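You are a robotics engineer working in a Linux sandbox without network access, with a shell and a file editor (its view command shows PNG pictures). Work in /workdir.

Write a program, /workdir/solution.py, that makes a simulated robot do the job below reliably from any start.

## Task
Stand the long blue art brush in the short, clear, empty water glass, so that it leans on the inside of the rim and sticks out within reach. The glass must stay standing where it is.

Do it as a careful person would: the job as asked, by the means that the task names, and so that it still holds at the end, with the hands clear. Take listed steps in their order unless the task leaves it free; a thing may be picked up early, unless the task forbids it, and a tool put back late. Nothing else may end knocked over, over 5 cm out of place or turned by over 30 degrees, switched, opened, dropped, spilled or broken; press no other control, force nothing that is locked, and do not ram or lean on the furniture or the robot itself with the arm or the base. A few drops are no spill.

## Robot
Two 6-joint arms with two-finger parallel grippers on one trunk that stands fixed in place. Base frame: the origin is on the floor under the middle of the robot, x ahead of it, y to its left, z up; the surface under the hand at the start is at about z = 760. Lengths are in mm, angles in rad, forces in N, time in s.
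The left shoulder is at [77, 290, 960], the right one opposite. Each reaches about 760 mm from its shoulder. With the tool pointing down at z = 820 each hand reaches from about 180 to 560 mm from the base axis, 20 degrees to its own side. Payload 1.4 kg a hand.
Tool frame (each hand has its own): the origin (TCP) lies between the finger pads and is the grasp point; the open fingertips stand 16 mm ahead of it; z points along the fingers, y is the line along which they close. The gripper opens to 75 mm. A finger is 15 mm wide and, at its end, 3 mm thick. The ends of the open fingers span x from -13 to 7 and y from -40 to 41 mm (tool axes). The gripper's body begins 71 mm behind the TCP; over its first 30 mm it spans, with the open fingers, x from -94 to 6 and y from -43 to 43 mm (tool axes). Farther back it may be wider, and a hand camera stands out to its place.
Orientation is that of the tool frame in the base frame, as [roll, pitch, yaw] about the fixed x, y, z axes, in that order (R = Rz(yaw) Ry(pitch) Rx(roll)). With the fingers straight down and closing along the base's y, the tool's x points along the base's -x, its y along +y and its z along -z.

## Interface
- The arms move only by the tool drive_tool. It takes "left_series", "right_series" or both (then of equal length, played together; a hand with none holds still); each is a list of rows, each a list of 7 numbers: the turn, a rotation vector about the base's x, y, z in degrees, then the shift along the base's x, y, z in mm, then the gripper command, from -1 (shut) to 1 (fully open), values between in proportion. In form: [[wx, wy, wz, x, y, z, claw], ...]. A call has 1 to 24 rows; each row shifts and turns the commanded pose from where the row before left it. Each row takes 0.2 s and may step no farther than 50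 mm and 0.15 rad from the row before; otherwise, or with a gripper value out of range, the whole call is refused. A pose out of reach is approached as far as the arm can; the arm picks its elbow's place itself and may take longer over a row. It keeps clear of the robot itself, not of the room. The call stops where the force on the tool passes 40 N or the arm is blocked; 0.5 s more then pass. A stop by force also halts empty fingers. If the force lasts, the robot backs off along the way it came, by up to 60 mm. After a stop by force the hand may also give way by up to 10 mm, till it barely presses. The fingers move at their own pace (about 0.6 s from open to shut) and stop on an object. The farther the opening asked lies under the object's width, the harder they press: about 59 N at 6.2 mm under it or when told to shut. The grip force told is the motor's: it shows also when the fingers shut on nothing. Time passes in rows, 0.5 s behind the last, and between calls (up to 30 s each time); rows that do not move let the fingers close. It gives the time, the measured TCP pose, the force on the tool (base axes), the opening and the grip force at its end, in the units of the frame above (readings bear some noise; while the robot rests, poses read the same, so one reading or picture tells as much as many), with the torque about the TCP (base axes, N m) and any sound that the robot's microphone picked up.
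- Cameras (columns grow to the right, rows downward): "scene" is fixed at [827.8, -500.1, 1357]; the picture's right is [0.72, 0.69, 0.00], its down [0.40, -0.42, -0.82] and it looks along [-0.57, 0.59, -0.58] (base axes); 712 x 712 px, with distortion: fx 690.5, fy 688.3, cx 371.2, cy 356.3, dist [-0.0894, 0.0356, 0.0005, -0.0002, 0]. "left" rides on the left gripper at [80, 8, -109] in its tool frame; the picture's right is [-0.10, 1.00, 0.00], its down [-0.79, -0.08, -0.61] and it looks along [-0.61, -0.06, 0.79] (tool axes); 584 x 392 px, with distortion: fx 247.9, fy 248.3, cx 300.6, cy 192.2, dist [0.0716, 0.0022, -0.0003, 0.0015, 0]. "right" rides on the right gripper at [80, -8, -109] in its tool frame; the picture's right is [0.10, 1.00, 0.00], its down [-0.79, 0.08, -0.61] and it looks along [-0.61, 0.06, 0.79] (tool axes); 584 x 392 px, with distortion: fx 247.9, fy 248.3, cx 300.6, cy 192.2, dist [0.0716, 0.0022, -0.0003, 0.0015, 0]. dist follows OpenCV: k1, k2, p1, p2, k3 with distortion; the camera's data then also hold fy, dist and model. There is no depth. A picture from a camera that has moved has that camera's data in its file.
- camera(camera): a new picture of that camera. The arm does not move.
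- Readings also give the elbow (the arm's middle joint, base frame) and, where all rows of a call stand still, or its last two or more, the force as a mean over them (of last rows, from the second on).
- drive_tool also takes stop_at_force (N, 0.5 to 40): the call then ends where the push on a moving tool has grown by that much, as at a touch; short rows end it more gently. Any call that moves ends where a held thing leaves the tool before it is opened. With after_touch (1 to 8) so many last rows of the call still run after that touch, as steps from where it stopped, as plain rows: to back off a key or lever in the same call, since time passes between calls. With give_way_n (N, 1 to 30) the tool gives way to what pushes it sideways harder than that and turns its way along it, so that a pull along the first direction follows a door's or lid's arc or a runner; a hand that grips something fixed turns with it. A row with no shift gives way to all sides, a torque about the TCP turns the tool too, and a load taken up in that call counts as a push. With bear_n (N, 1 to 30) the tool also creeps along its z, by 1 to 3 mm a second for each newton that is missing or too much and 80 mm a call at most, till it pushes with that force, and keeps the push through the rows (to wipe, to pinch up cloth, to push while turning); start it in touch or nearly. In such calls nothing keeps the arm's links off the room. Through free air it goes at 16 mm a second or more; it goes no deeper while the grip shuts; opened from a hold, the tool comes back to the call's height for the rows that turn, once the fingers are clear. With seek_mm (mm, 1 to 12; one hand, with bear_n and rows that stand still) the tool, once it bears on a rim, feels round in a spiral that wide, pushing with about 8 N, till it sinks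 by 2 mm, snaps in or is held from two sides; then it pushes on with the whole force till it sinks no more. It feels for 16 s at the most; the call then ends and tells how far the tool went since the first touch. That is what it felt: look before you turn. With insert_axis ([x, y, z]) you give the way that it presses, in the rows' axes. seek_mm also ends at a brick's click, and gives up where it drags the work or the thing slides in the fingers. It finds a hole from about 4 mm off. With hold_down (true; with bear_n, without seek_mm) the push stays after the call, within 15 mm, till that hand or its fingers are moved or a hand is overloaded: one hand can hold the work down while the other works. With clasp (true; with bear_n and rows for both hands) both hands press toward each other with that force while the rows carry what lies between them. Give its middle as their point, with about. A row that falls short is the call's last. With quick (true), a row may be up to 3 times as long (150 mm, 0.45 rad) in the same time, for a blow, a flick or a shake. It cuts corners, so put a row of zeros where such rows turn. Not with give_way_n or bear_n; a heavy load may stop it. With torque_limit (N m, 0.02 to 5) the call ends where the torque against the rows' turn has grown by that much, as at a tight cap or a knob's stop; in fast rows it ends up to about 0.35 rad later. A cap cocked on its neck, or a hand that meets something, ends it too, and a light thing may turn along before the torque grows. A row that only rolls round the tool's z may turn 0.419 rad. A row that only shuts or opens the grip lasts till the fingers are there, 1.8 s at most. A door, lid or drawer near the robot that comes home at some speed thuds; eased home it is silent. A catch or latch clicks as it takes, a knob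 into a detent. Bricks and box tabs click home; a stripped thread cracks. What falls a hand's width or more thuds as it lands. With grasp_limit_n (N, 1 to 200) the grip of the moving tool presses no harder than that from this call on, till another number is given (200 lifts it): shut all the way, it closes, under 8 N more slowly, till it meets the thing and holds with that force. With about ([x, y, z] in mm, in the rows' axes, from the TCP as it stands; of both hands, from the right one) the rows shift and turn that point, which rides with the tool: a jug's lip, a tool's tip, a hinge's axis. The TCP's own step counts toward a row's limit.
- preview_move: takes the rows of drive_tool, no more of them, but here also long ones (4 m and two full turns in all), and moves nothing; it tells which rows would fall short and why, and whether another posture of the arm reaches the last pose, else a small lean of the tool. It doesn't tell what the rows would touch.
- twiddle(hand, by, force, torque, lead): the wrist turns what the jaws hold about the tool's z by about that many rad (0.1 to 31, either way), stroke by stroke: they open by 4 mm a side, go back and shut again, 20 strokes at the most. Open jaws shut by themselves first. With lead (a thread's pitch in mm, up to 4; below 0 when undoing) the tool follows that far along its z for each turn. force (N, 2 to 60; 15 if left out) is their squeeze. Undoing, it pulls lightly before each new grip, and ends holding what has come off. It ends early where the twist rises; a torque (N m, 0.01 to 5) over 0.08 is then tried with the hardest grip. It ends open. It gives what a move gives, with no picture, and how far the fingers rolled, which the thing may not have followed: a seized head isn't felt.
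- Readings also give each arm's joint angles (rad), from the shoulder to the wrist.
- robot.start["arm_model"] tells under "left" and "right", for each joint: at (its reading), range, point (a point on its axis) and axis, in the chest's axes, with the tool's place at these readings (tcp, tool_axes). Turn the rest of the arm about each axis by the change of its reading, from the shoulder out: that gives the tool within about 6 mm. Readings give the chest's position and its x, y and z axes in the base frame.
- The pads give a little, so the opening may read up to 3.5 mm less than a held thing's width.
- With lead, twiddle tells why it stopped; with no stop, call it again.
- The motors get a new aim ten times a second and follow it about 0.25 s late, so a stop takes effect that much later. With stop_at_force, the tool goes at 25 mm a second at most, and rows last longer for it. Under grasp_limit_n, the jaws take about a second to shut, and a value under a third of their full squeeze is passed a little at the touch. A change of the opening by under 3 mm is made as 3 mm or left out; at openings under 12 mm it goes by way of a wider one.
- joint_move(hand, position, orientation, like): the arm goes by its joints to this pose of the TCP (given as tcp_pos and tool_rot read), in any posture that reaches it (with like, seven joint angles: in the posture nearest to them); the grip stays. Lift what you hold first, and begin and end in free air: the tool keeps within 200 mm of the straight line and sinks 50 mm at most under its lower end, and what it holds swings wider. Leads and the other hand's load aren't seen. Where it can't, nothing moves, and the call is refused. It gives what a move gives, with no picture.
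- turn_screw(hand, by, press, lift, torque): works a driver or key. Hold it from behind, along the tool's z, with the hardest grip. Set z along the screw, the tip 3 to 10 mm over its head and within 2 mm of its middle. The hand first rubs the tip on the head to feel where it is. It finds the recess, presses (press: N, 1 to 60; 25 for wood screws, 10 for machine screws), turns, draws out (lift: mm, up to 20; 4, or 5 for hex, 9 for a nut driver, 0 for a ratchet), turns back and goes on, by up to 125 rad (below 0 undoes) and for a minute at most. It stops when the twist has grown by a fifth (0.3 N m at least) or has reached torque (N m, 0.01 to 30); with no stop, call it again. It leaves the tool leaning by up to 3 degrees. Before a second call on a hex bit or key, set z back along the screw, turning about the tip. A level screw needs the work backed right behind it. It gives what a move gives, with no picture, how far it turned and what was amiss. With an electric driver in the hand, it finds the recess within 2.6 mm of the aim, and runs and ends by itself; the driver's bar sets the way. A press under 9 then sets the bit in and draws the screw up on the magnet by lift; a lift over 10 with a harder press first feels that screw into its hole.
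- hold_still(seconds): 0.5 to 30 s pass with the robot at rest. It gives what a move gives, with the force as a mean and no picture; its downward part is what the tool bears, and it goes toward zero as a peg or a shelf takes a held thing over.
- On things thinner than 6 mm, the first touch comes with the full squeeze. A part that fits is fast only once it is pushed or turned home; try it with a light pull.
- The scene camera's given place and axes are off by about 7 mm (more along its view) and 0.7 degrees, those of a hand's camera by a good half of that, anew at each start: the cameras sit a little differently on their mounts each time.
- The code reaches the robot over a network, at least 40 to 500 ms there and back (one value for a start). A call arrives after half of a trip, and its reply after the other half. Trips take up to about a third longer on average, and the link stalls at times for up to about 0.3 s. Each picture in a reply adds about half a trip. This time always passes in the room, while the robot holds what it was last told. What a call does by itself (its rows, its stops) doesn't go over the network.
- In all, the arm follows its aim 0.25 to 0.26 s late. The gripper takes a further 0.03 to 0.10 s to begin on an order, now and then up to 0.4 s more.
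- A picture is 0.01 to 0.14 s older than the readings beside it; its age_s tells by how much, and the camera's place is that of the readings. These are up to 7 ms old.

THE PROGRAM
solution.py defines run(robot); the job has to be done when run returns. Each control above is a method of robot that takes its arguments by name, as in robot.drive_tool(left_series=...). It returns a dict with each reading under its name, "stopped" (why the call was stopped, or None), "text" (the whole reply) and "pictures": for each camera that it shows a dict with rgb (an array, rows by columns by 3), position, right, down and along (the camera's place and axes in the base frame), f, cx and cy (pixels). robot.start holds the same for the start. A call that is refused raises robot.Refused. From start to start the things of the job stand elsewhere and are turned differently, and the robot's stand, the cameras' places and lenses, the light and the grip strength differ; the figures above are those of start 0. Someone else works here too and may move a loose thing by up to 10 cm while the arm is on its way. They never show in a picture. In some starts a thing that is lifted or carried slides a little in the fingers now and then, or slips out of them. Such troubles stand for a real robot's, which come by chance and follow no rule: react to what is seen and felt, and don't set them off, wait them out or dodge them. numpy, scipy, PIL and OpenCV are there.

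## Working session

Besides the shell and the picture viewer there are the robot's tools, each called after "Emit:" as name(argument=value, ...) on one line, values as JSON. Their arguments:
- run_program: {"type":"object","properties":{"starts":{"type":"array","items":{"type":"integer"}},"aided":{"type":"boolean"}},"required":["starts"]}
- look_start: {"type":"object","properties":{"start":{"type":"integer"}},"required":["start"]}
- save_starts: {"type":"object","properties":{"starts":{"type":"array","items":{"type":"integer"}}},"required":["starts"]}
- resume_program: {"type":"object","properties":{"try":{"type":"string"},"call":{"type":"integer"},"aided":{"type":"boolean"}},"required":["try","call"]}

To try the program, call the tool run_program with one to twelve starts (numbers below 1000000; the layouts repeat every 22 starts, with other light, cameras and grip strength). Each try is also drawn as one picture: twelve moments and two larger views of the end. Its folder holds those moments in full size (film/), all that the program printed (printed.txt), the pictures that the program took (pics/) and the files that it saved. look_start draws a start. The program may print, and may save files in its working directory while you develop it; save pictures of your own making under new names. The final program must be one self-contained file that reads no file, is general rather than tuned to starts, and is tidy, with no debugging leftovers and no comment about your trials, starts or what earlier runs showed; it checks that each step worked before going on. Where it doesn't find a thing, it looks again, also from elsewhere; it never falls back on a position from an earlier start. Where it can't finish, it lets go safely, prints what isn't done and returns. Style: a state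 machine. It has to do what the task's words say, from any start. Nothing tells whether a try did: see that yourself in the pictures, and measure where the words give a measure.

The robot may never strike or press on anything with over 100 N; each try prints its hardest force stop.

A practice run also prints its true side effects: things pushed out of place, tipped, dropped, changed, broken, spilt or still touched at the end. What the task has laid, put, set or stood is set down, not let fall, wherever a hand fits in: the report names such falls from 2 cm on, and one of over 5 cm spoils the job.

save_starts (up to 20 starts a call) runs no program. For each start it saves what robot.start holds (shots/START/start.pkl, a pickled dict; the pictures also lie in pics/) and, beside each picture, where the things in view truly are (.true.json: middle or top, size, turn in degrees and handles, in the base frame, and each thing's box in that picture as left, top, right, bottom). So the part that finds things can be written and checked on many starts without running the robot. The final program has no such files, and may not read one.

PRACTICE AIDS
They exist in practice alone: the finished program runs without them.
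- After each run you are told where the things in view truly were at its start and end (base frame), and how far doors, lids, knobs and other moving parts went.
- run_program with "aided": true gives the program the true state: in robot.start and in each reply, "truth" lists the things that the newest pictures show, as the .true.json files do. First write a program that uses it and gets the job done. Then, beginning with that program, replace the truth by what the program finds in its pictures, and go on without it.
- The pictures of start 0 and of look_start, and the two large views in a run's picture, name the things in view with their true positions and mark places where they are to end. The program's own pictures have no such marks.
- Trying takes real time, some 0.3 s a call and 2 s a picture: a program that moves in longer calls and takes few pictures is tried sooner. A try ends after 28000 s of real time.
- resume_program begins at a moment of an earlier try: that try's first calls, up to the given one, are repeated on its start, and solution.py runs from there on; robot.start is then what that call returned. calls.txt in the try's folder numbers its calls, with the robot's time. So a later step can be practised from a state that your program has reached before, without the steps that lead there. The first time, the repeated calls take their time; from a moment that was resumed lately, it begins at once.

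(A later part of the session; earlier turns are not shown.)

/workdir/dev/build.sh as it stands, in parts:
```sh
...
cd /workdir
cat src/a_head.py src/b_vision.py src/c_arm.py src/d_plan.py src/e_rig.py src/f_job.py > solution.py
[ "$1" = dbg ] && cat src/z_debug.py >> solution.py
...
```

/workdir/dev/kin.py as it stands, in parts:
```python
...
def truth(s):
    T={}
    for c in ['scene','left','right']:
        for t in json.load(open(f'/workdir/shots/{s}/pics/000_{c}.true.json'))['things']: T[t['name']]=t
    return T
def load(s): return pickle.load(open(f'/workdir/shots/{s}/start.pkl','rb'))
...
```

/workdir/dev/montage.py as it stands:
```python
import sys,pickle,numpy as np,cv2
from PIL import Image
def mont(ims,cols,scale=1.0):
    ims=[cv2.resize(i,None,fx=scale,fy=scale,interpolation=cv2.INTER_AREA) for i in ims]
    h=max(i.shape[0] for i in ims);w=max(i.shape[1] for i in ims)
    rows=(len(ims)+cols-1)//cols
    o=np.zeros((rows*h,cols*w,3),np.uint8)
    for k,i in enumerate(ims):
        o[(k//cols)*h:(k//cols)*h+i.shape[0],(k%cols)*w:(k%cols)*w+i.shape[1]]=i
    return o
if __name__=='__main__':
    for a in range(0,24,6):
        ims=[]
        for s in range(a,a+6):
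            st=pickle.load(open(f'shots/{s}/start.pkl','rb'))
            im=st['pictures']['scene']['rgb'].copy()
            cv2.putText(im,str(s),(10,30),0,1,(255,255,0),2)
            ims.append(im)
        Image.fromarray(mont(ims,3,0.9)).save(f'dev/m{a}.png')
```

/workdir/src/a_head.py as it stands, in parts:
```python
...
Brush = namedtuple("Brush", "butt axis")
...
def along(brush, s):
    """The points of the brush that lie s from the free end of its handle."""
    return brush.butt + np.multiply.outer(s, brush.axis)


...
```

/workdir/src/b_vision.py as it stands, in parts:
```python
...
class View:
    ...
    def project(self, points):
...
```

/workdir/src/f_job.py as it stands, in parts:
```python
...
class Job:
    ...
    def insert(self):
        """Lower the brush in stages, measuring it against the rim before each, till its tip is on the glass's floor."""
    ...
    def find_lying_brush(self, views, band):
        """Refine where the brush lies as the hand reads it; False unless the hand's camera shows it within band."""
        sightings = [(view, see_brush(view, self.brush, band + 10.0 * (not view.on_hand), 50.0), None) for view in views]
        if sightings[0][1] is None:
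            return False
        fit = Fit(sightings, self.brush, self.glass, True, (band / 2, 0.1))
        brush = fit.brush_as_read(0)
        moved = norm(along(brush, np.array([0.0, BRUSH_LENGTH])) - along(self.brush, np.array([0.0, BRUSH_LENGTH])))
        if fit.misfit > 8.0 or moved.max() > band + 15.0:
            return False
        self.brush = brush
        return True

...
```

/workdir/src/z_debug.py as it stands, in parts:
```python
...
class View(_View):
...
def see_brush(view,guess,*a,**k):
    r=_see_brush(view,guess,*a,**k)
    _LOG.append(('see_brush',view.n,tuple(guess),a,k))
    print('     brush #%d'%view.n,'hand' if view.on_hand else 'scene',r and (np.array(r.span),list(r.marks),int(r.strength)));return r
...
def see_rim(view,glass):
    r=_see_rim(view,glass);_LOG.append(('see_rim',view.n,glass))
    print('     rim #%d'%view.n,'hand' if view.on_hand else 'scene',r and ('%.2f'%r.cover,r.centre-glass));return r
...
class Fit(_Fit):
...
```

Emit:
run_program(starts=[14], aided=true)

```text
start 14: the program ran to its end; ended at 227 s after 133 calls; force stops 0; side effects: water jar tipped; water jar was pushed out of place; picture: runs/004_start14/film.png
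truly, at the start (base frame, mm): art brush middle [501.0, 159.0, 765.0], turned 79.0 degrees; water jar top [373.0, -13.0, 769.0], turned -125.0 degrees; brush water glass middle [373.0, -13.0, 815.0], turned -125.0 degrees; yellow blending tool middle [393.0, -329.0, 796.0], turned -135.0 degrees; pink dye pad lid middle [518.0, -245.0, 778.0], turned -111.0 degrees; pink dye ink pad middle [518.0, -245.0, 773.0], turned -111.0 degrees; coral dye pad lid middle [504.0, -283.0, 778.0], turned -111.0 degrees; coral dye ink pad middle [504.0, -283.0, 773.0], turned -111.0 degrees; wooden stamp middle [304.0, -382.0, 772.0], turned -127.0 degrees; pink blending tool middle [442.0, -378.0, 796.0], turned -135.0 degrees; wooden stamp middle [361.0, -417.0, 772.0], turned -141.0 degrees; orange card flap middle [643.0, -184.0, 768.0], turned to -0.0 degrees (shut 0.0, open 178.0)
truly, at the end (base frame, mm): art brush middle [545.0, 138.0, 765.0], turned 77.0 degrees; yellow blending tool middle [393.0, -329.0, 796.0], turned -135.0 degrees; pink blending tool middle [442.0, -378.0, 796.0], turned -135.0 degrees; coral dye pad lid middle [504.0, -283.0, 778.0], turned -111.0 degrees; coral dye ink pad middle [504.0, -283.0, 773.0], turned -111.0 degrees; pink dye pad lid middle [518.0, -245.0, 778.0], turned -111.0 degrees; pink dye ink pad middle [518.0, -245.0, 773.0], turned -111.0 degrees; white blending tool middle [494.0, -426.0, 796.0], turned -135.0 degrees; yellow pigment pad lid middle [602.0, -345.0, 815.0], turned -164.0 degrees; yellow pigment ink pad middle [602.0, -345.0, 809.0], turned -164.0 degrees; red pigment pad lid middle [604.0, -343.0, 797.0], turned -159.0 degrees; red pigment ink pad middle [604.0, -343.0, 791.0], turned -159.0 degrees; green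 pigment pad lid middle [605.0, -340.0, 779.0], turned -157.0 degrees; green pigment ink pad middle [605.0, -340.0, 773.0], turned -157.0 degrees; orange card flap middle [643.0, -184.0, 768.0], turned to -0.0 degrees (shut 0.0, open 178.0); leaf folder flap middle [881.0, 23.0, 769.0], turned to -0.0 degrees (shut 0.0, open 178.0)
truly, parts that move: orange card flap turns from 0 (shut) to 178 (open) degrees: -0 at the start, -0 to -0 on the way, -0 at the end; leaf folder flap turns from 0 (shut) to 178 (open) degrees: -0 at the start, -0 to -0 on the way, -0 at the end
] w 33.6  
   #114 left rows 2 t 184.2 p [544.4 176.2 788.3] lag [-5.4  3.2 -5.7] F [-1.3, 1.4, -1.7] w 33.6  
   #115 left rows 5 t 185.8 p [551.5 174.9 780. ] lag [-0.4  2.4  1.3] F [9.1, -2.3, 0.1] w 33.6  
   #116 left rows 3 t 187.1 p [551.5 174.4 779.5] lag [-0.4  1.9  5.8] F [3.5, -0.2, 0.5] w 33.6  
     brush #117 hand (array([ 71., 167.]), [166.0], 97)
     FIT mis 0.1 mid [537.2 141.8 764.5] d [-0.1  0.4 -0. ] dang 0.2 glass [370.2  -9.2] corr [(array([-0., -0., -0.]), array([ 0.1, -0.3, -0.3]))]
       TRUE [538.0, 141.0, 765.0] 77.0 18 [225.0, 9.0, 10.0] [759.0, 771.0] [373.0, -13.0] rel err [ 2.1 -3.  -0.5]
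pinch
   #118 left rows 6 t 189.6 p [552.4 174.3 779.3] lag [0.5 1.8 5.6] F [6.1, -0.9, 2.4] w 6.8  
   #119 left rows 7 t 191.7 p [550.2 176.1 832.8] lag [-2.2  1.8 -6.5] F [-1.7, 0.7, -1.6] w 6.8  
carry
   #120 left rows 24 t 197.1 p [484.4  13.8 952.7] lag [ 130.6   57.4 -100.5] F [6.4, -1.6, 0.9] w 6.8  
   #121 left rows 22 t 202.2 p [ 356.7  -42.8 1050.6] lag [ 2.9  0.8 -2.6] F [3.5, -2.2, -0.7] w 6.8  
insert
     rim #122 scene None
     brush #122 scene (array([-43., 121.]), [], 165)
     rim #123 hand None
     brush #123 hand (array([-18., 167.]), [0.0, 166.0], 187)
reconsider
put_back
   #124 left rows 24 t 208.8 p [488.9  19.6 951.4] lag [ -63.5 -154.7  112.1] F [-8.3, 2.7, -2.4] w 6.8  
   #125 left rows 22 t 213.8 p [551.5 172.4 845.6] lag [-0.9 -1.9  6.3] F [-1.8, -1.3, 0.0] w 6.8  
   #126 left rows 15 t 217.5 p [554.9 174.8 784.1] lag [ 1.6 -1.4 14.1] F [0.5, 0.6, 3.0] w 6.8  
   #127 left rows 3 t 218.8 p [555.  174.6 780.7] lag [ 1.7 -1.6 15.7] F [0.2, 0.4, 4.0] w 6.8  
   #128 left rows 3 t 220.0 p [555.1 174.7 780.2] lag [ 1.8 -1.5 20.2] F [-3.7, 2.1, 5.4] w 6.8  
   #129 left rows 5 t 222.3 p [556.4 174.9 782.7] lag [ 3.1 -1.3 22.7] F [1.8, -0.8, 0.6] w 33.8  
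step_back
   #130 left rows 8 t 224.7 p [557.1 177.9 937.2] lag [20.1 -1.9  7.2] F [8.9, -2.7, 2.1] w 33.8  
survey
     brush #131 scene (array([ -1., 164.]), [0.0, 166.0], 166)
     brush #131 scene (array([  1., 166.]), [0.0, 166.0], 166)
     FIT mis 1.8 mid [544.  134.4 764.4] d [ 0.2  1.5 -0.1] dang 0.1 glass [ 750.8 -345.2] corr [(array([ 4.6,  1.3, -0.3]), array([ 1. , -0.4,  1.2])), (array([ 0., -0.,  0.]), array([-0. , -0. ,  0.4]))]
       TRUE [545.0, 138.0, 765.0] 77.0 36 [225.0, 9.0, 10.0] [757.0, 772.0] [320.0, -12.0] rel err [-431.8  329.6   -0.6]
plan
give_up
Not done: neither hand can take the brush where it lies and reach the glass with it.
```

```bash
cd /workdir && cut -c1-260 runs/004_start14/printed.txt | head -110
```

```text
survey
     brush #1 scene (array([ -1., 164.]), [0.0, 166.0], 166)
     brush #1 scene (array([  2., 166.]), [0.0, 166.0], 165)
     FIT mis 1.5 mid [498.4 164.4 764.6] d [-3.1 11.2  0.1] dang 0.1 glass [369.9  -8.4] corr [(array([ 0.3,  0.2, -0. ]), array([ 0.2, -0.4,  7.7]))]
       TRUE [501.0, 159.0, 765.0] 79.0 0 [225.0, 9.0, 10.0] [760.0, 770.0] [373.0, -13.0] rel err [ 0.5  0.8 -0.4]
plan
     PLAN left Grasp(bristles_down=False, reach=148.0, camera_down=True, pitch=10, roll=0)
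post_lookout
   #2 right rows 9 t 4.1 p [ 350.4 -190.4  974.8] lag [-1.7  2.  -1.3] F [3.3, 2.8, 1.3] w 0.0  
     rim #3 scene ('0.98', array([ 3.4, -6.9, -4.5]))
     rim #4 hand ('0.72', array([11.9,  4.9, 21.3]))
approach
   #5 left rows 14 t 8.5 p [502.9 199.7 839.3] lag [-2.5  0.5  3.2] F [-9.7, 1.9, -0.1] w 34.4  
     rim #7 scene ('0.98', array([ 3.4, -6.9, -4.5]))
     brush #6 hand (array([ 82., 161.]), [166.0], 81)
     brush #7 scene (array([ -8., 156.]), [0.0, 166.0], 166)
     FIT mis 0.6 mid [502.2 158.8 764.4] d [ 3.8 -5.6 -0.2] dang 0.2 glass [369.9  -8.4] corr [(array([-0.1,  0.2,  1.6]), array([-0.4, -0. , -0.1])), (array([ 0.2, -0. , -0.1]), array([0. , 0.7, 1. ]))]
       TRUE [501.0, 159.0, 765.0] 79.0 0 [225.0, 9.0, 10.0] [760.0, 770.0] [373.0, -13.0] rel err [ 4.3 -4.8 -0.6]
descend
   #8 left rows 5 t 11.0 p [510.9 194.8 799.4] lag [-1.2  1.7  4.6] F [-6.3, 2.0, 0.2] w 34.4  
     brush #9 hand (array([ 76., 167.]), [166.0], 92)
     FIT mis 0.1 mid [500.7 159.7 764.5] d [-1.   0.7  0.1] dang 0.1 glass [369.9  -8.4] corr [(array([-0.1, -0.1,  0.1]), array([ 0.4, -0.3, -0.2]))]
       TRUE [501.0, 159.0, 765.0] 79.0 0 [225.0, 9.0, 10.0] [760.0, 770.0] [373.0, -13.0] rel err [ 2.8 -3.9 -0.5]
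   #10 left rows 2 t 12.3 p [512.7 192.6 794.8] lag [ 3.1 -0.3  7.3] F [0.1, 0.6, 1.6] w 34.4  
   #11 left rows 2 t 13.3 p [506.8 194.2 787. ] lag [ 1.6 -0.7  2.1] F [5.3, -0.5, -0.5] w 34.4  
   #12 left rows 2 t 14.4 p [504.5 195.1 787.2] lag [-2.2 -0.3 -2.9] F [-3.7, 0.7, 0.3] w 34.4  
   #13 left rows 4 t 15.8 p [511.  193.9 779.5] lag [ 0.5 -1.   3.4] F [3.0, -1.3, 0.6] w 34.4  
   #14 left rows 3 t 17.1 p [512.4 193.5 778.7] lag [ 1.9 -1.4  7.6] F [0.7, -0.2, 2.9] w 34.4  
     brush #15 hand (array([ 71., 167.]), [166.0], 97)
     FIT mis 0.1 mid [500.1 160.5 764.6] d [-0.1  0.5 -0.1] dang 0.3 glass [369.9  -8.4] corr [(array([-0., -0., -0.]), array([ 0.1, -0.3, -0.3]))]
       TRUE [501.0, 159.0, 765.0] 79.0 0 [225.0, 9.0, 10.0] [760.0, 770.0] [373.0, -13.0] rel err [ 2.2 -3.1 -0.4]
pinch
   #16 left rows 6 t 19.8 p [514.6 192.9 778.6] lag [ 4.1 -2.   7.5] F [-2.9, 0.9, 2.2] w 7.0  
   #17 left rows 7 t 21.9 p [511.1 194.5 829. ] lag [-3.5  1.6 -9.6] F [0.5, -0.2, -2.4] w 7.0  
carry
   #18 left rows 24 t 27.3 p [ 457.9   10.  1025.6] lag [ 49.6  15.  -27.1] F [4.2, -5.0, 1.5] w 7.0  
   #19 left rows 5 t 29.0 p [ 408.9   -6.3 1047.9] lag [ 0.6 -1.3 -4.8] F [2.6, -2.9, 1.1] w 7.0  
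insert
     rim #20 scene ('0.95', array([ 3.4, -6.9, -4.5]))
     brush #20 scene (array([  6., 136.]), [0.0, 166.0], 131)
     rim #21 hand ('0.73', array([11.9,  4.8, 21.3]))
     brush #21 hand (array([ -9., 132.]), [0.0], 143)
     FIT mis 15.7 mid [ 416.2  -14.  1007.5] d [ 7.3 -4.4 -3.3] dang 8.1 glass [367.4 -10.3] corr [(array([0.3, 0.3, 0.3]), array([-0.2,  0.4,  4.6])), (array([ 0.3,  2.2, -2.9]), array([  3.2,  18.8, -15. ]))]
       room [-28.    8.3   5.3] lean 13.3 az -9
       TRUE [416.0, -6.0, 989.0] 4.0 76 [225.0, 9.0, 10.0] [879.0, 1099.0] [373.0, -13.0] rel err [  5.8 -10.7  18.5]
reconsider
put_back
   #22 left rows 24 t 35.8 p [520.  156.5 878. ] lag [  5.4 -36.4  39.4] F [-1.4, 1.0, 1.5] w 7.0  
   #23 left rows 5 t 37.4 p [514.  193.6 841.4] lag [-0.6  0.7  2.8] F [-6.4, 1.5, -1.2] w 7.0  
   #24 left rows 15 t 41.1 p [516.8 190.  784.9] lag [ 1.6 -2.2 12.1] F [-1.6, 0.5, 2.4] w 7.0  
   #25 left rows 3 t 42.3 p [517.5 190.6 779.9] lag [ 2.3 -1.6 12.1] F [-2.3, 1.4, 3.2] w 6.8  
   #26 left rows 3 t 43.6 p [517.5 189.8 778.1] lag [ 2.3 -2.4 15.3] F [-1.2, 1.0, 4.6] w 6.8  
   #27 left rows 3 t 44.8 p [517.6 189.8 777.6] lag [ 2.4 -2.4 19.8] F [-0.8, 1.2, 7.9] w 6.8  
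   #28 left rows 5 t 47.1 p [517.5 190.1 780. ] lag [ 2.3 -2.1 22.2] F [-1.6, 0.7, -0.3] w 33.8  
step_back
   #29 left rows 8 t 49.4 p [516.2 190.7 928.4] lag [-1.3  0.6 -1.6] F [3.0, -1.2, 0.8] w 33.8  
survey
     brush #30 scene (array([ -1., 164.]), [0.0, 166.0], 166)
     brush #30 scene (array([  1., 166.]), [0.0, 166.0], 166)
     FIT mis 1.5 mid [506.4 158.  764.6] d [-3.1  9.3  0.1] dang 0.2 glass [370.   -9.3] corr [(array([ 0.2,  0.2, -0. ]), array([ 0.2, -0.3,  7.7]))]
       TRUE [510.0, 154.0, 765.0] 78.0 18 [225.0, 9.0, 10.0] [759.0, 771.0] [373.0, -13.0] rel err [-0.7  0.3 -0.4]
plan
     PLAN left Grasp(bristles_down=False, reach=148.0, camera_down=True, pitch=10, roll=0)
post_lookout
     rim #31 scene ('0.97', array([ 2.6, -5.2, -3.3]))
     rim #32 hand ('0.70', array([ 9.7,  6.2, 21.3]))
approach
   #33 left rows 5 t 53.6 p [515.1 191.2 843.7] lag [ 1.3 -1.5  7.5] F [-1.5, 0.9, 1.6] w 33.8  
     rim #35 scene ('0.97', array([ 5.4, -5.9, -4.4]))
     brush #34 hand (array([ 82., 163.]), [166.0], 83)
     brush #35 scene (array([ -7., 158.]), [0.0, 166.0], 166)
     FIT mis 0.5 mid [510.5 153.2 764.4] d [ 4.2 -4.7 -0.2] dang 0.1 glass [370.   -9.3] corr [(array([-0.2,  0.3,  1.4]), array([-0.7, -0.3, -0.4])), (array([ 0.1, -0. , -0.1]), array([0.2, 0.9, 0.7]))]
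       TRUE [510.0, 154.0, 765.0] 78.0 18 [225.0, 9.0, 10.0] [759.0, 771.0] [373.0, -13.0] rel err [ 3.5 -4.4 -0.6]
descend
   #36 left rows 5 t 56.1 p [517.6 189.7 796.2] lag [-0.1 -0.3  5.4] F [-4.0, 1.7, 1.4] w 33.8  
     brush #37 hand (array([ 75., 167.]), [166.0], 93)
     FIT mis 0.2 mid [509.1 155.  764.5] d [-1.6  1.  -0.1] dang 0.3 glass [370.   -9.3] corr [(array([-0.1, -0.1,  0.1]), array([ 0.7, -0.5, -0.2]))]
       TRUE [510.0, 154.0, 765.0] 78.0 18 [225.0, 9.0, 10.0] [759.0, 771.0] [373.0, -13.0] rel err [ 2.1 -2.7 -0.5]
   #38 left rows 2 t 57.5 p [519.3 189.2 792.7] lag [ 2.4 -1.1  5.8] F [0.5, -0.9, 0.7] w 33.8  
   #39 left rows 5 t 59.1 p [518.7 189.3 778.6] lag [ 4.3 -1.9 11.1] F [1.4, -0.2, 4.9] w 33.8  
   #40 left rows 3 t 60.4 p [518.8 189.6 778.2] lag [ 4.4 -1.6 15.7] F [1.9, 0.0, 6.4] w 33.6  
     brush #41 hand (array([ 71., 166.]), [166.0], 96)
     FIT mis 0.0 mid [508.2 155.7 764.5] d [-0.1  0.1 -0.2] dang 0.1 glass [370.   -9.3] corr [(array([-0., -0., -0.]), array([ 0.1, -0.1, -0.1]))]
       TRUE [510.0, 154.0, 765.0] 78.0 18 [225.0, 9.0, 10.0] [759.0, 771.0] [373.0, -13.0] rel err [ 1.1 -2.  -0.5]
pinch
   #42 left rows 6 t 62.7 p [524.6 188.2 777.8] lag [10.2 -3.  15.3] F [2.2, 0.1, 5.9] w 6.8  
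   #43 left rows 8 t 65.0 p [521.3 189.4 829.4] lag [-3.3  1.2 -8.4] F [7.1, -2.4, -2.0] w 6.8  
carry
   #44 left rows 24 t 70.5 p [ 459.5    7.  1027.1] lag [ 50.8  12.9 -26.3] F [5.1, -4.8, 2.0] w 6.8  
   #45 left rows 5 t 72.1 p [ 410.5   -7.4 1051. ] lag [ 1.8 -1.5 -2.4] F [3.3, -3.7, 0.5] w 6.8  
insert
     rim #46 scene ('0.94', array([ 2.6, -5.2, -3.3]))
     brush #46 scene (array([  4., 131.]), [0.0], 129)
     rim #47 hand ('0.72', array([ 5.9, -4.8, 26.2]))
     brush #47 hand (array([-16., 124.]), [0.0], 141)
     FIT mis 15.7 mid [ 415.1   -9.7 1012.6] d [ 4.9  0.9 -0.6] dang 1.8 glass [368.5 -12.2] corr [(array([0.3, 0.2, 0.3]), array([-0.7, -1.4,  3.9])), (array([-0.3,  1.1, -1.9]), array([  2.6,  12.2, -11.5]))]
       room [-38.4  24.4  21.4] lean 22.1 az -5
       TRUE [412.0, -5.0, 992.0] -4.0 67 [225.0, 9.0, 10.0] [887.0, 1098.0] [373.0, -13.0] rel err [ 7.6 -5.5 20.6]
reconsider
put_back
   #48 left rows 24 t 78.9 p [528.4 149.8 866.4] lag [  3.8 -38.4  28.6] F [-2.6, -0.2, 0.7] w 6.8  
   #49 left rows 5 t 80.6 p [524.5 188.5 842.3] lag [-0.1  0.3  4.5] F [-0.8, -1.7, 0.9] w 6.8  
   #50 left rows 15 t 84.2 p [526.4 187.1 778.3] lag [ 1.7 -0.8  8. ] F [-6.1, 1.0, 3.8] w 6.8  
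   #51 left rows 3 t 85.5 p [526.6 187.1 778.2] lag [ 1.9 -0.8 12.9] F [-1.5, 1.2, 2.5] w 6.8  
   #52 left rows 5 t 88.0 p [520.1 188.3 779.5] lag [-4.6  0.4 14.2] F [1.7, 0.0, 1.9] w 33.6  
step_back
   #53 left rows 8 t 90.2 p [522.4 187.4 936.2] lag [ 2.3 -0.9  6.2] F [-8.5, 2.7, -2.1] w 33.6  
survey
     brush #54 scene (array([  0., 164.]), [0.0, 166.0], 166)
     FIT mis 1.5 mid [514.5 152.9 764.6] d [-3.2  8.5  0.1] dang 0.1 glass [370.1  -8.8] corr [(array([ 0.3,  0.2, -0. ]), array([ 0.2, -0.4,  7.7]))]
```

View /workdir/runs/004_start14/film.png

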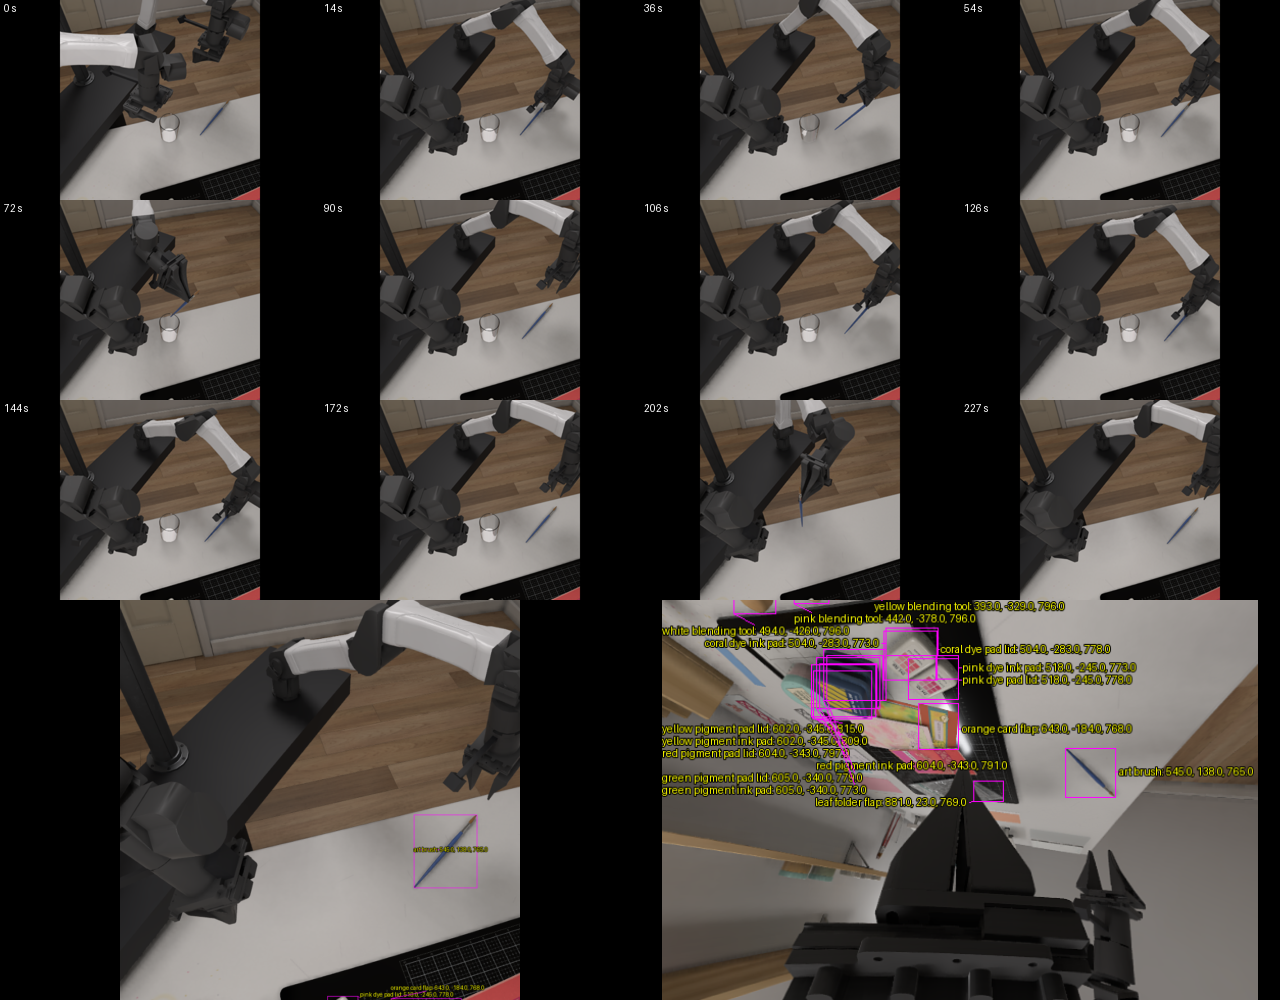

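```bash
cd /workdir && awk '/t 14[0-9]\./{f=1} f' runs/004_start14/printed.txt | cut -c1-230 | sed -n 8,48p; ls runs/004_start14/pics | head -30
cat > dev/replay.py <<'E'
import sys,glob,json,pickle;sys.path.insert(0,'/workdir/dev')
from PIL import Image
from montage import mont
exec(''.join(open(f'/workdir/src/{n}.py').read() for n in('a_head','b_vision','c_arm','d_plan','e_rig','f_job')))
np.set_printoptions(precision=1,suppress=True,linewidth=190)
class Run:
    def __init__(s,d):
        s.d=glob.glob(f'/workdir/runs/{int(d):03d}_*')[0];s.log=pickle.load(open(s.d+'/log.pkl','rb'))
        files=[f for f in sorted(glob.glob(s.d+'/pics/*.png')) if '/000_' not in f]
        s.views={e[1]:(e,f) for e,f in zip([e for e in s.log if e[0]=='view'],files)}
    def view(s,n):
        e,f=s.views[n];pic=dict(e[2]);pic['rgb']=np.array(Image.open(f).convert('RGB'))
        v=View(pic,e[3],e[4]);v.rgb=pic['rgb'];v.truth=e[5];v.n=n;return v
    def calls(s,kind,n): return [e[2:] for e in s.log if e[0]==kind and e[1]==n]
def draw(v,pts,col,im,k,r=1):
    for p in v.project(np.asarray(pts,float).reshape(-1,3)): cv2.circle(im,tuple(np.rint((p+.5)*k-.5).astype(int)),r,col,-1)
def picture(R,n,k=2,crop=None):
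    v=R.view(n);im=cv2.resize(v.rgb,None,fx=k,fy=k,interpolation=cv2.INTER_CUBIC)
    for (g,) in R.calls('see_rim',n)[-1:]:
        r=see_rim(v,g)
        if r: draw(v,v.origin+100*r.rays,(255,0,0),im,k)
    for g,a,kw in R.calls('see_brush',n)[-1:]:
        g=Brush(*g);draw(v,along(g,np.arange(0,226,15.)),(255,255,0),im,k)
        b=see_brush(v,g,*a,**kw)
        if b:
            for m in b.marks.values(): draw(v,v.origin+100*m,(0,255,0),im,k,3)
    if crop:
        c=v.project(np.array(crop,float));h=330
        im=cv2.getRectSubPix(im,(2*h,2*h),tuple(map(float,np.clip(c*k,h,v.size*k-h))))
    cv2.putText(im,str(n),(5,25),0,.8,(255,0,255),2)
    return im
if __name__=='__main__':
    R=Run(sys.argv[1]);Image.fromarray(mont([picture(R,int(n),float(sys.argv[2])) for n in sys.argv[3:]],2)).save('/workdir/dev/a.png')
E
python3 dev/replay.py 4 1.5 20 21 6 15
```

```text
   #91 left rows 8 t 146.0 p [539.5 177.3 829.2] lag [-3.6  1.2 -9.3] F [-0.3, 0.9, -2.0] w 6.8  
carry
   #92 left rows 24 t 151.5 p [ 463.8    2.7 1027.1] lag [ 56.    8.2 -26.1] F [6.5, -5.3, 2.1] w 6.8  
   #93 left rows 5 t 153.2 p [ 408.7   -4.2 1050.6] lag [ 0.9  1.3 -2.6] F [3.2, -4.3, 0.1] w 6.8  
insert
     rim #94 scene ('0.98', array([ 3.4, -6.9, -4.5]))
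     brush #94 scene (array([ 70., 155.]), [166.0], 86)
     rim #95 hand ('0.70', array([15.5, 15.9, 16.4]))
     brush #95 hand (array([  3., 139.]), [0.0], 138)
     FIT mis 25.1 mid [394.2 -14.2 982.4] d [-14.8  -6.8 -30.7] dang 16.2 glass [338.  -18.6] corr [(array([-0.1,  1.6,  0.6]), array([-13.5,  -3.7,   3.7])), (array([ -2.3, -13.9, -64.8]), array([ 111.8,   85.3, -110.8]))]
       room [ -0.9 -14.4 -17.4] lean 7.6 az 45
       TRUE [426.0, -6.0, 989.0] 47.0 87 [225.0, 9.0, 10.0] [876.0, 1102.0] [373.0, -13.0] rel err [ 3.2 -2.7 -6.6]
reconsider
put_back
   #96 left rows 24 t 159.9 p [545.3 139.2 867.1] lag [  2.2 -36.9  28.6] F [-10.3, 4.0, -1.8] w 6.8  
   #97 left rows 5 t 161.6 p [542.6 177.2 844.1] lag [-0.5  1.1  5.6] F [-6.7, 1.8, -0.9] w 6.8  
   #98 left rows 15 t 165.3 p [546.4 176.2 785.9] lag [ 2.8  1.2 16. ] F [-1.4, 1.4, 3.1] w 6.8  
   #99 left rows 3 t 166.6 p [546.6 176.4 781.5] lag [ 3.   1.4 16.6] F [1.7, 0.2, 3.2] w 6.8  
   #100 left rows 3 t 167.8 p [546.5 175.9 780.7] lag [ 2.9  0.9 20.8] F [-6.0, 2.8, 5.3] w 6.8  
   #101 left rows 5 t 170.1 p [547.1 176.6 782.7] lag [ 3.5  1.6 22.8] F [1.8, 0.4, 0.5] w 33.6  
step_back
   #102 left rows 8 t 172.4 p [539.2 179.7 936.1] lag [ 6.4 -0.5  6.1] F [-9.0, 2.9, -3.6] w 33.6  
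survey
     brush #103 scene (array([  0., 165.]), [0.0, 166.0], 166)
     FIT mis 1.5 mid [534.4 144.8 764.6] d [-2.9  8.3  0.1] dang 0.2 glass [370.2  -9.2] corr [(array([ 0.3,  0.2, -0. ]), array([ 0.2, -0.3,  7.6]))]
       TRUE [538.0, 141.0, 765.0] 77.0 18 [225.0, 9.0, 10.0] [759.0, 771.0] [373.0, -13.0] rel err [-0.7 -0.1 -0.4]
plan
     PLAN left Grasp(bristles_down=False, reach=148.0, camera_down=True, pitch=10, roll=0)
post_lookout
   #104 right rows 4 t 175.5 p [ 328.1 -239.  1002.8] lag [ 2.2  0.1 -1.4] F [0.8, 2.0, -1.3] w 0.0  
     rim #105 scene ('0.97', array([ 3.4, -6.9, -4.4]))
     rim #106 hand ('0.70', array([20.5, 16.3, 16.5]))
approach
   #107 left rows 5 t 178.2 p [544.4 180.1 845.3] lag [1.9 0.8 9.1] F [0.4, 0.4, 2.0] w 33.6  
     rim #109 scene ('0.97', array([ 3.4, -6.9, -4.4]))
     brush #108 hand (array([ 84., 163.]), [166.0], 81)
     brush #109 scene (array([ -7., 158.]), [0.0, 166.0], 166)
     FIT mis 0.6 mid [539.  139.9 764.5] d [ 4.6 -4.9 -0.2] dang 0.2 glass [370.2  -9.2] corr [(array([-0.2,  0.4,  1.5]), array([-1. , -0.3, -0.4])), (array([ 0.1, -0.1, -0.1]), array([0.5, 0.8, 0.7]))]
       TRUE [538.0, 141.0, 765.0] 77.0 18 [225.0, 9.0, 10.0] [759.0, 771.0] [373.0, -13.0] rel err [ 3.9 -5.  -0.5]
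descend
   #110 left rows 5 t 180.7 p [548.3 175.3 798.2] lag [1.6 1.2 8.9] F [0.5, 0.7, 0.3] w 33.6  
000_left.json
000_left.png
000_right.json
000_right.png
000_scene.json
000_scene.png
001_scene.json
001_scene.png
003_scene.json
003_scene.png
004_right.json
004_right.png
006_left.json
006_left.png
007_scene.json
007_scene.png
009_left.json
009_left.png
016_left.json
016_left.png
023_scene.json
023_scene.png
024_right.json
024_right.png
036_scene.json
036_scene.png
037_scene.json
037_scene.png
038_right.json
038_right.png
```

View /workdir/dev/a.png

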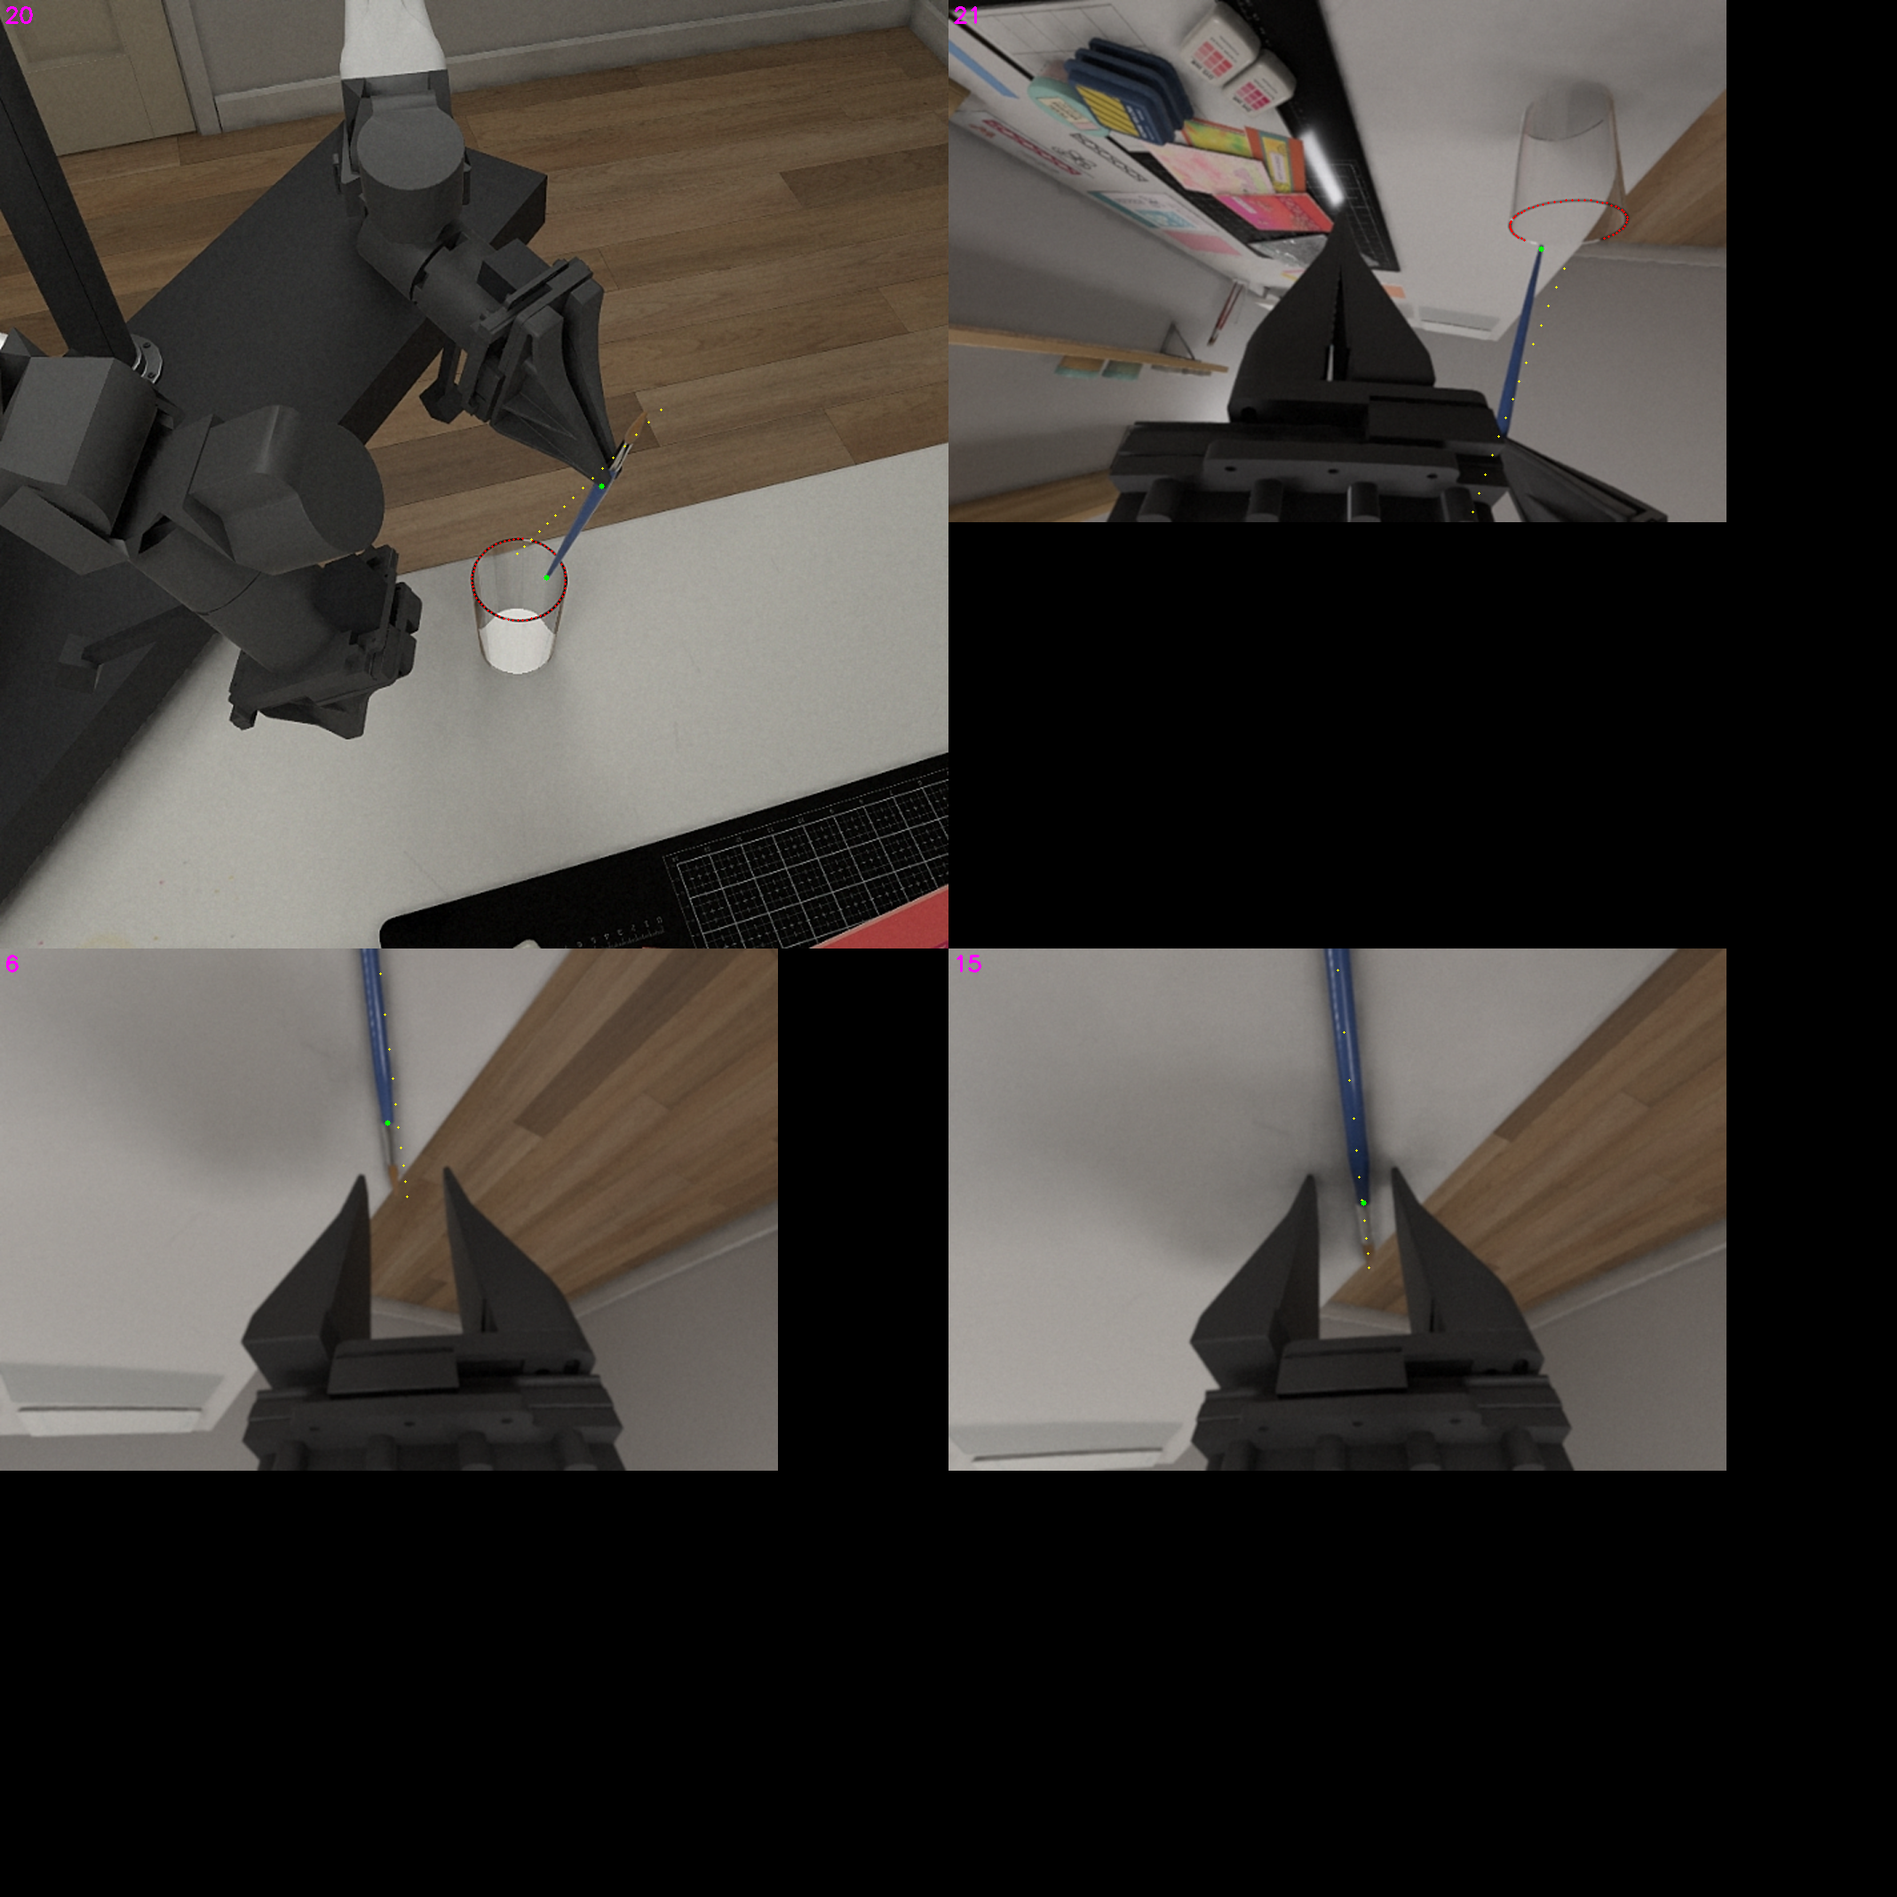

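```bash
cd /workdir && grep -n "TRUE" runs/004_start14/printed.txt | cut -c1-150 | tail -8; grep -n -B3 -A3 "#12[01] " runs/004_start14/printed.txt | cut -c1-200 | head -20; grep -n PLAN runs/004_start14/printed.txt; cat > dev/t2.py <<'E'
import sys;sys.path.insert(0,'dev')
from replay import *
R=Run(4)
def true_brush(v):
    b=v.truth['art brush'];y,t=np.radians(b['yaw']),np.radians(b['tilt']);u=np.array([np.cos(y)*np.cos(t),np.sin(y)*np.cos(t),np.sin(t)])
    return Brush(np.array(b['centre'])-112.5*u,u),np.r_[v.truth['brush water glass']['centre'][:2],870.]
for a,b in((20,21),(46,47),(94,95)):
    S=[]
    for n in(a,b):
        v=R.view(n);g,ar,kw=R.calls('see_brush',n)[-1];G=R.calls('see_rim',n)[-1][0]
        h=see_brush(v,Brush(*g),*ar);h.marks.pop(166.0,None)
        S.append((v,h,see_rim(v,G)))
    B,Gt=true_brush(v)
    f=Fit(S,Brush(*g),G,False,(25,.2))
    print(a,'mis',f.misfit,'tip-glass',f.brush.butt-f.glass,'true',B.butt-Gt,'axis',f.brush.axis*100,B.axis*100,[(np.degrees(Rotation.from_matrix(r).as_rotvec()),t) for r,t in f.corrections])
    for v,h,r in S:
        class F2(Fit):
            def errors(s,x):
                e=Fit.errors(s,x);e[6:8]*=100;e[8:14]*=0.1;return e
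        f=F2([(v,h,r)],B,Gt,False,(.3,.003));print('   true corr',v.on_hand,'%.1f'%f.misfit,[(np.degrees(Rotation.from_matrix(r).as_rotvec()),t) for r,t in f.corrections],v.pivot,v.origin)
E
python3 dev/t2.py
```

```text
179:       TRUE [529.0, 143.0, 765.0] 78.0 18 [225.0, 9.0, 10.0] [759.0, 771.0] [373.0, -13.0] rel err [ 2.7 -3.8 -0.5]
185:       TRUE [529.0, 143.0, 765.0] 78.0 18 [225.0, 9.0, 10.0] [759.0, 771.0] [373.0, -13.0] rel err [ 1.9 -3.2 -0.5]
199:       TRUE [426.0, -6.0, 989.0] 47.0 87 [225.0, 9.0, 10.0] [876.0, 1102.0] [373.0, -13.0] rel err [ 3.2 -2.7 -6.6]
213:       TRUE [538.0, 141.0, 765.0] 77.0 18 [225.0, 9.0, 10.0] [759.0, 771.0] [373.0, -13.0] rel err [-0.7 -0.1 -0.4]
226:       TRUE [538.0, 141.0, 765.0] 77.0 18 [225.0, 9.0, 10.0] [759.0, 771.0] [373.0, -13.0] rel err [ 3.9 -5.  -0.5]
231:       TRUE [538.0, 141.0, 765.0] 77.0 18 [225.0, 9.0, 10.0] [759.0, 771.0] [373.0, -13.0] rel err [ 3.  -3.7 -0.5]
239:       TRUE [538.0, 141.0, 765.0] 77.0 18 [225.0, 9.0, 10.0] [759.0, 771.0] [373.0, -13.0] rel err [ 2.1 -3.  -0.5]
265:       TRUE [545.0, 138.0, 765.0] 77.0 36 [225.0, 9.0, 10.0] [757.0, 772.0] [320.0, -12.0] rel err [-431.8  329.6   -0.6]
241-   #118 left rows 6 t 189.6 p [552.4 174.3 779.3] lag [0.5 1.8 5.6] F [6.1, -0.9, 2.4] w 6.8  
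242-   #119 left rows 7 t 191.7 p [550.2 176.1 832.8] lag [-2.2  1.8 -6.5] F [-1.7, 0.7, -1.6] w 6.8  
243-carry
244:   #120 left rows 24 t 197.1 p [484.4  13.8 952.7] lag [ 130.6   57.4 -100.5] F [6.4, -1.6, 0.9] w 6.8  
245:   #121 left rows 22 t 202.2 p [ 356.7  -42.8 1050.6] lag [ 2.9  0.8 -2.6] F [3.5, -2.2, -0.7] w 6.8  
246-insert
247-     rim #122 scene None
248-     brush #122 scene (array([-43., 121.]), [], 165)
7:     PLAN left Grasp(bristles_down=False, reach=148.0, camera_down=True, pitch=10, roll=0)
63:     PLAN left Grasp(bristles_down=False, reach=148.0, camera_down=True, pitch=10, roll=0)
113:     PLAN left Grasp(bristles_down=False, reach=148.0, camera_down=True, pitch=10, roll=0)
164:     PLAN left Grasp(bristles_down=False, reach=148.0, camera_down=True, pitch=10, roll=0)
215:     PLAN left Grasp(bristles_down=False, reach=148.0, camera_down=True, pitch=10, roll=0)
20 mis 16.747515870303932 tip-glass [25.8 -1.  42.5] true [15.9  5.1  9.8] axis [23.1  2.8 97.3] [24.1  1.7 97. ] [(array([0.4, 0.2, 0.1]), array([ 0.6, -0.5,  3. ])), (array([ 0. ,  0.5, -2.3]), array([  3.3,  15.7, -12.1]))]
   true corr False 4.0 [(array([0.1, 0. , 1.7]), array([10.9,  2.1, 10.2]))] [ 537.5 -344.3 1509.7] [ 537.5 -344.3 1509.7]
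   true corr True 13.5 [(array([ 0.4, -0.4, -5. ]), array([  9. ,  37. , -27.6]))] [ 350.7 -191.4  974.1] [ 232.8 -244.5 1014.7]
46 mis 15.668244146080648 tip-glass [ 7.4 -3.7 54.5] true [-4.9 11.1 18.4] axis [38.3 -2.3 92.4] [39.  -2.7 92.1] [(array([0.4, 0.1, 0.2]), array([-1.3, -0.9,  4.7])), (array([ 0.1,  1.5, -2.6]), array([  4.1,  14.2, -12.8]))]
   true corr False 2.6 [(array([0.5, 0.6, 5.2]), array([37.1,  9.7,  6.6]))] [ 537.5 -344.3 1509.7] [ 537.5 -344.3 1509.7]
   true corr True 15.3 [(array([ 0.3,  0.2, -4. ]), array([  6.3,  26.2, -19.9]))] [ 350.4 -191.8  974.1] [ 232.8 -244.9 1014.4]
94 mis 23.58162765113757 tip-glass [ 54.2 -47.9   1.7] true [49.   2.7  6.7] axis [ 6.  19.2 98. ] [ 3.6  3.8 99.9] [(array([0.1, 0.9, 0.4]), array([-13.1,  -1.1,   5.1])), (array([ -4. , -23.8, -60.8]), array([ 96.6,  62.2, -91.1]))]
   true corr False 2.6 [(array([-0.1, -0.6,  3.5]), array([14.6,  9.3, 15.5]))] [ 537.5 -344.3 1509.7] [ 537.5 -344.3 1509.7]
   true corr True 6.7 [(array([  4.3,  -8.2, -38.4]), array([ 77.5, 122.9, -92.2]))] [ 350.8 -192.2  974.4] [ 232.8 -245.4 1014.7]
```

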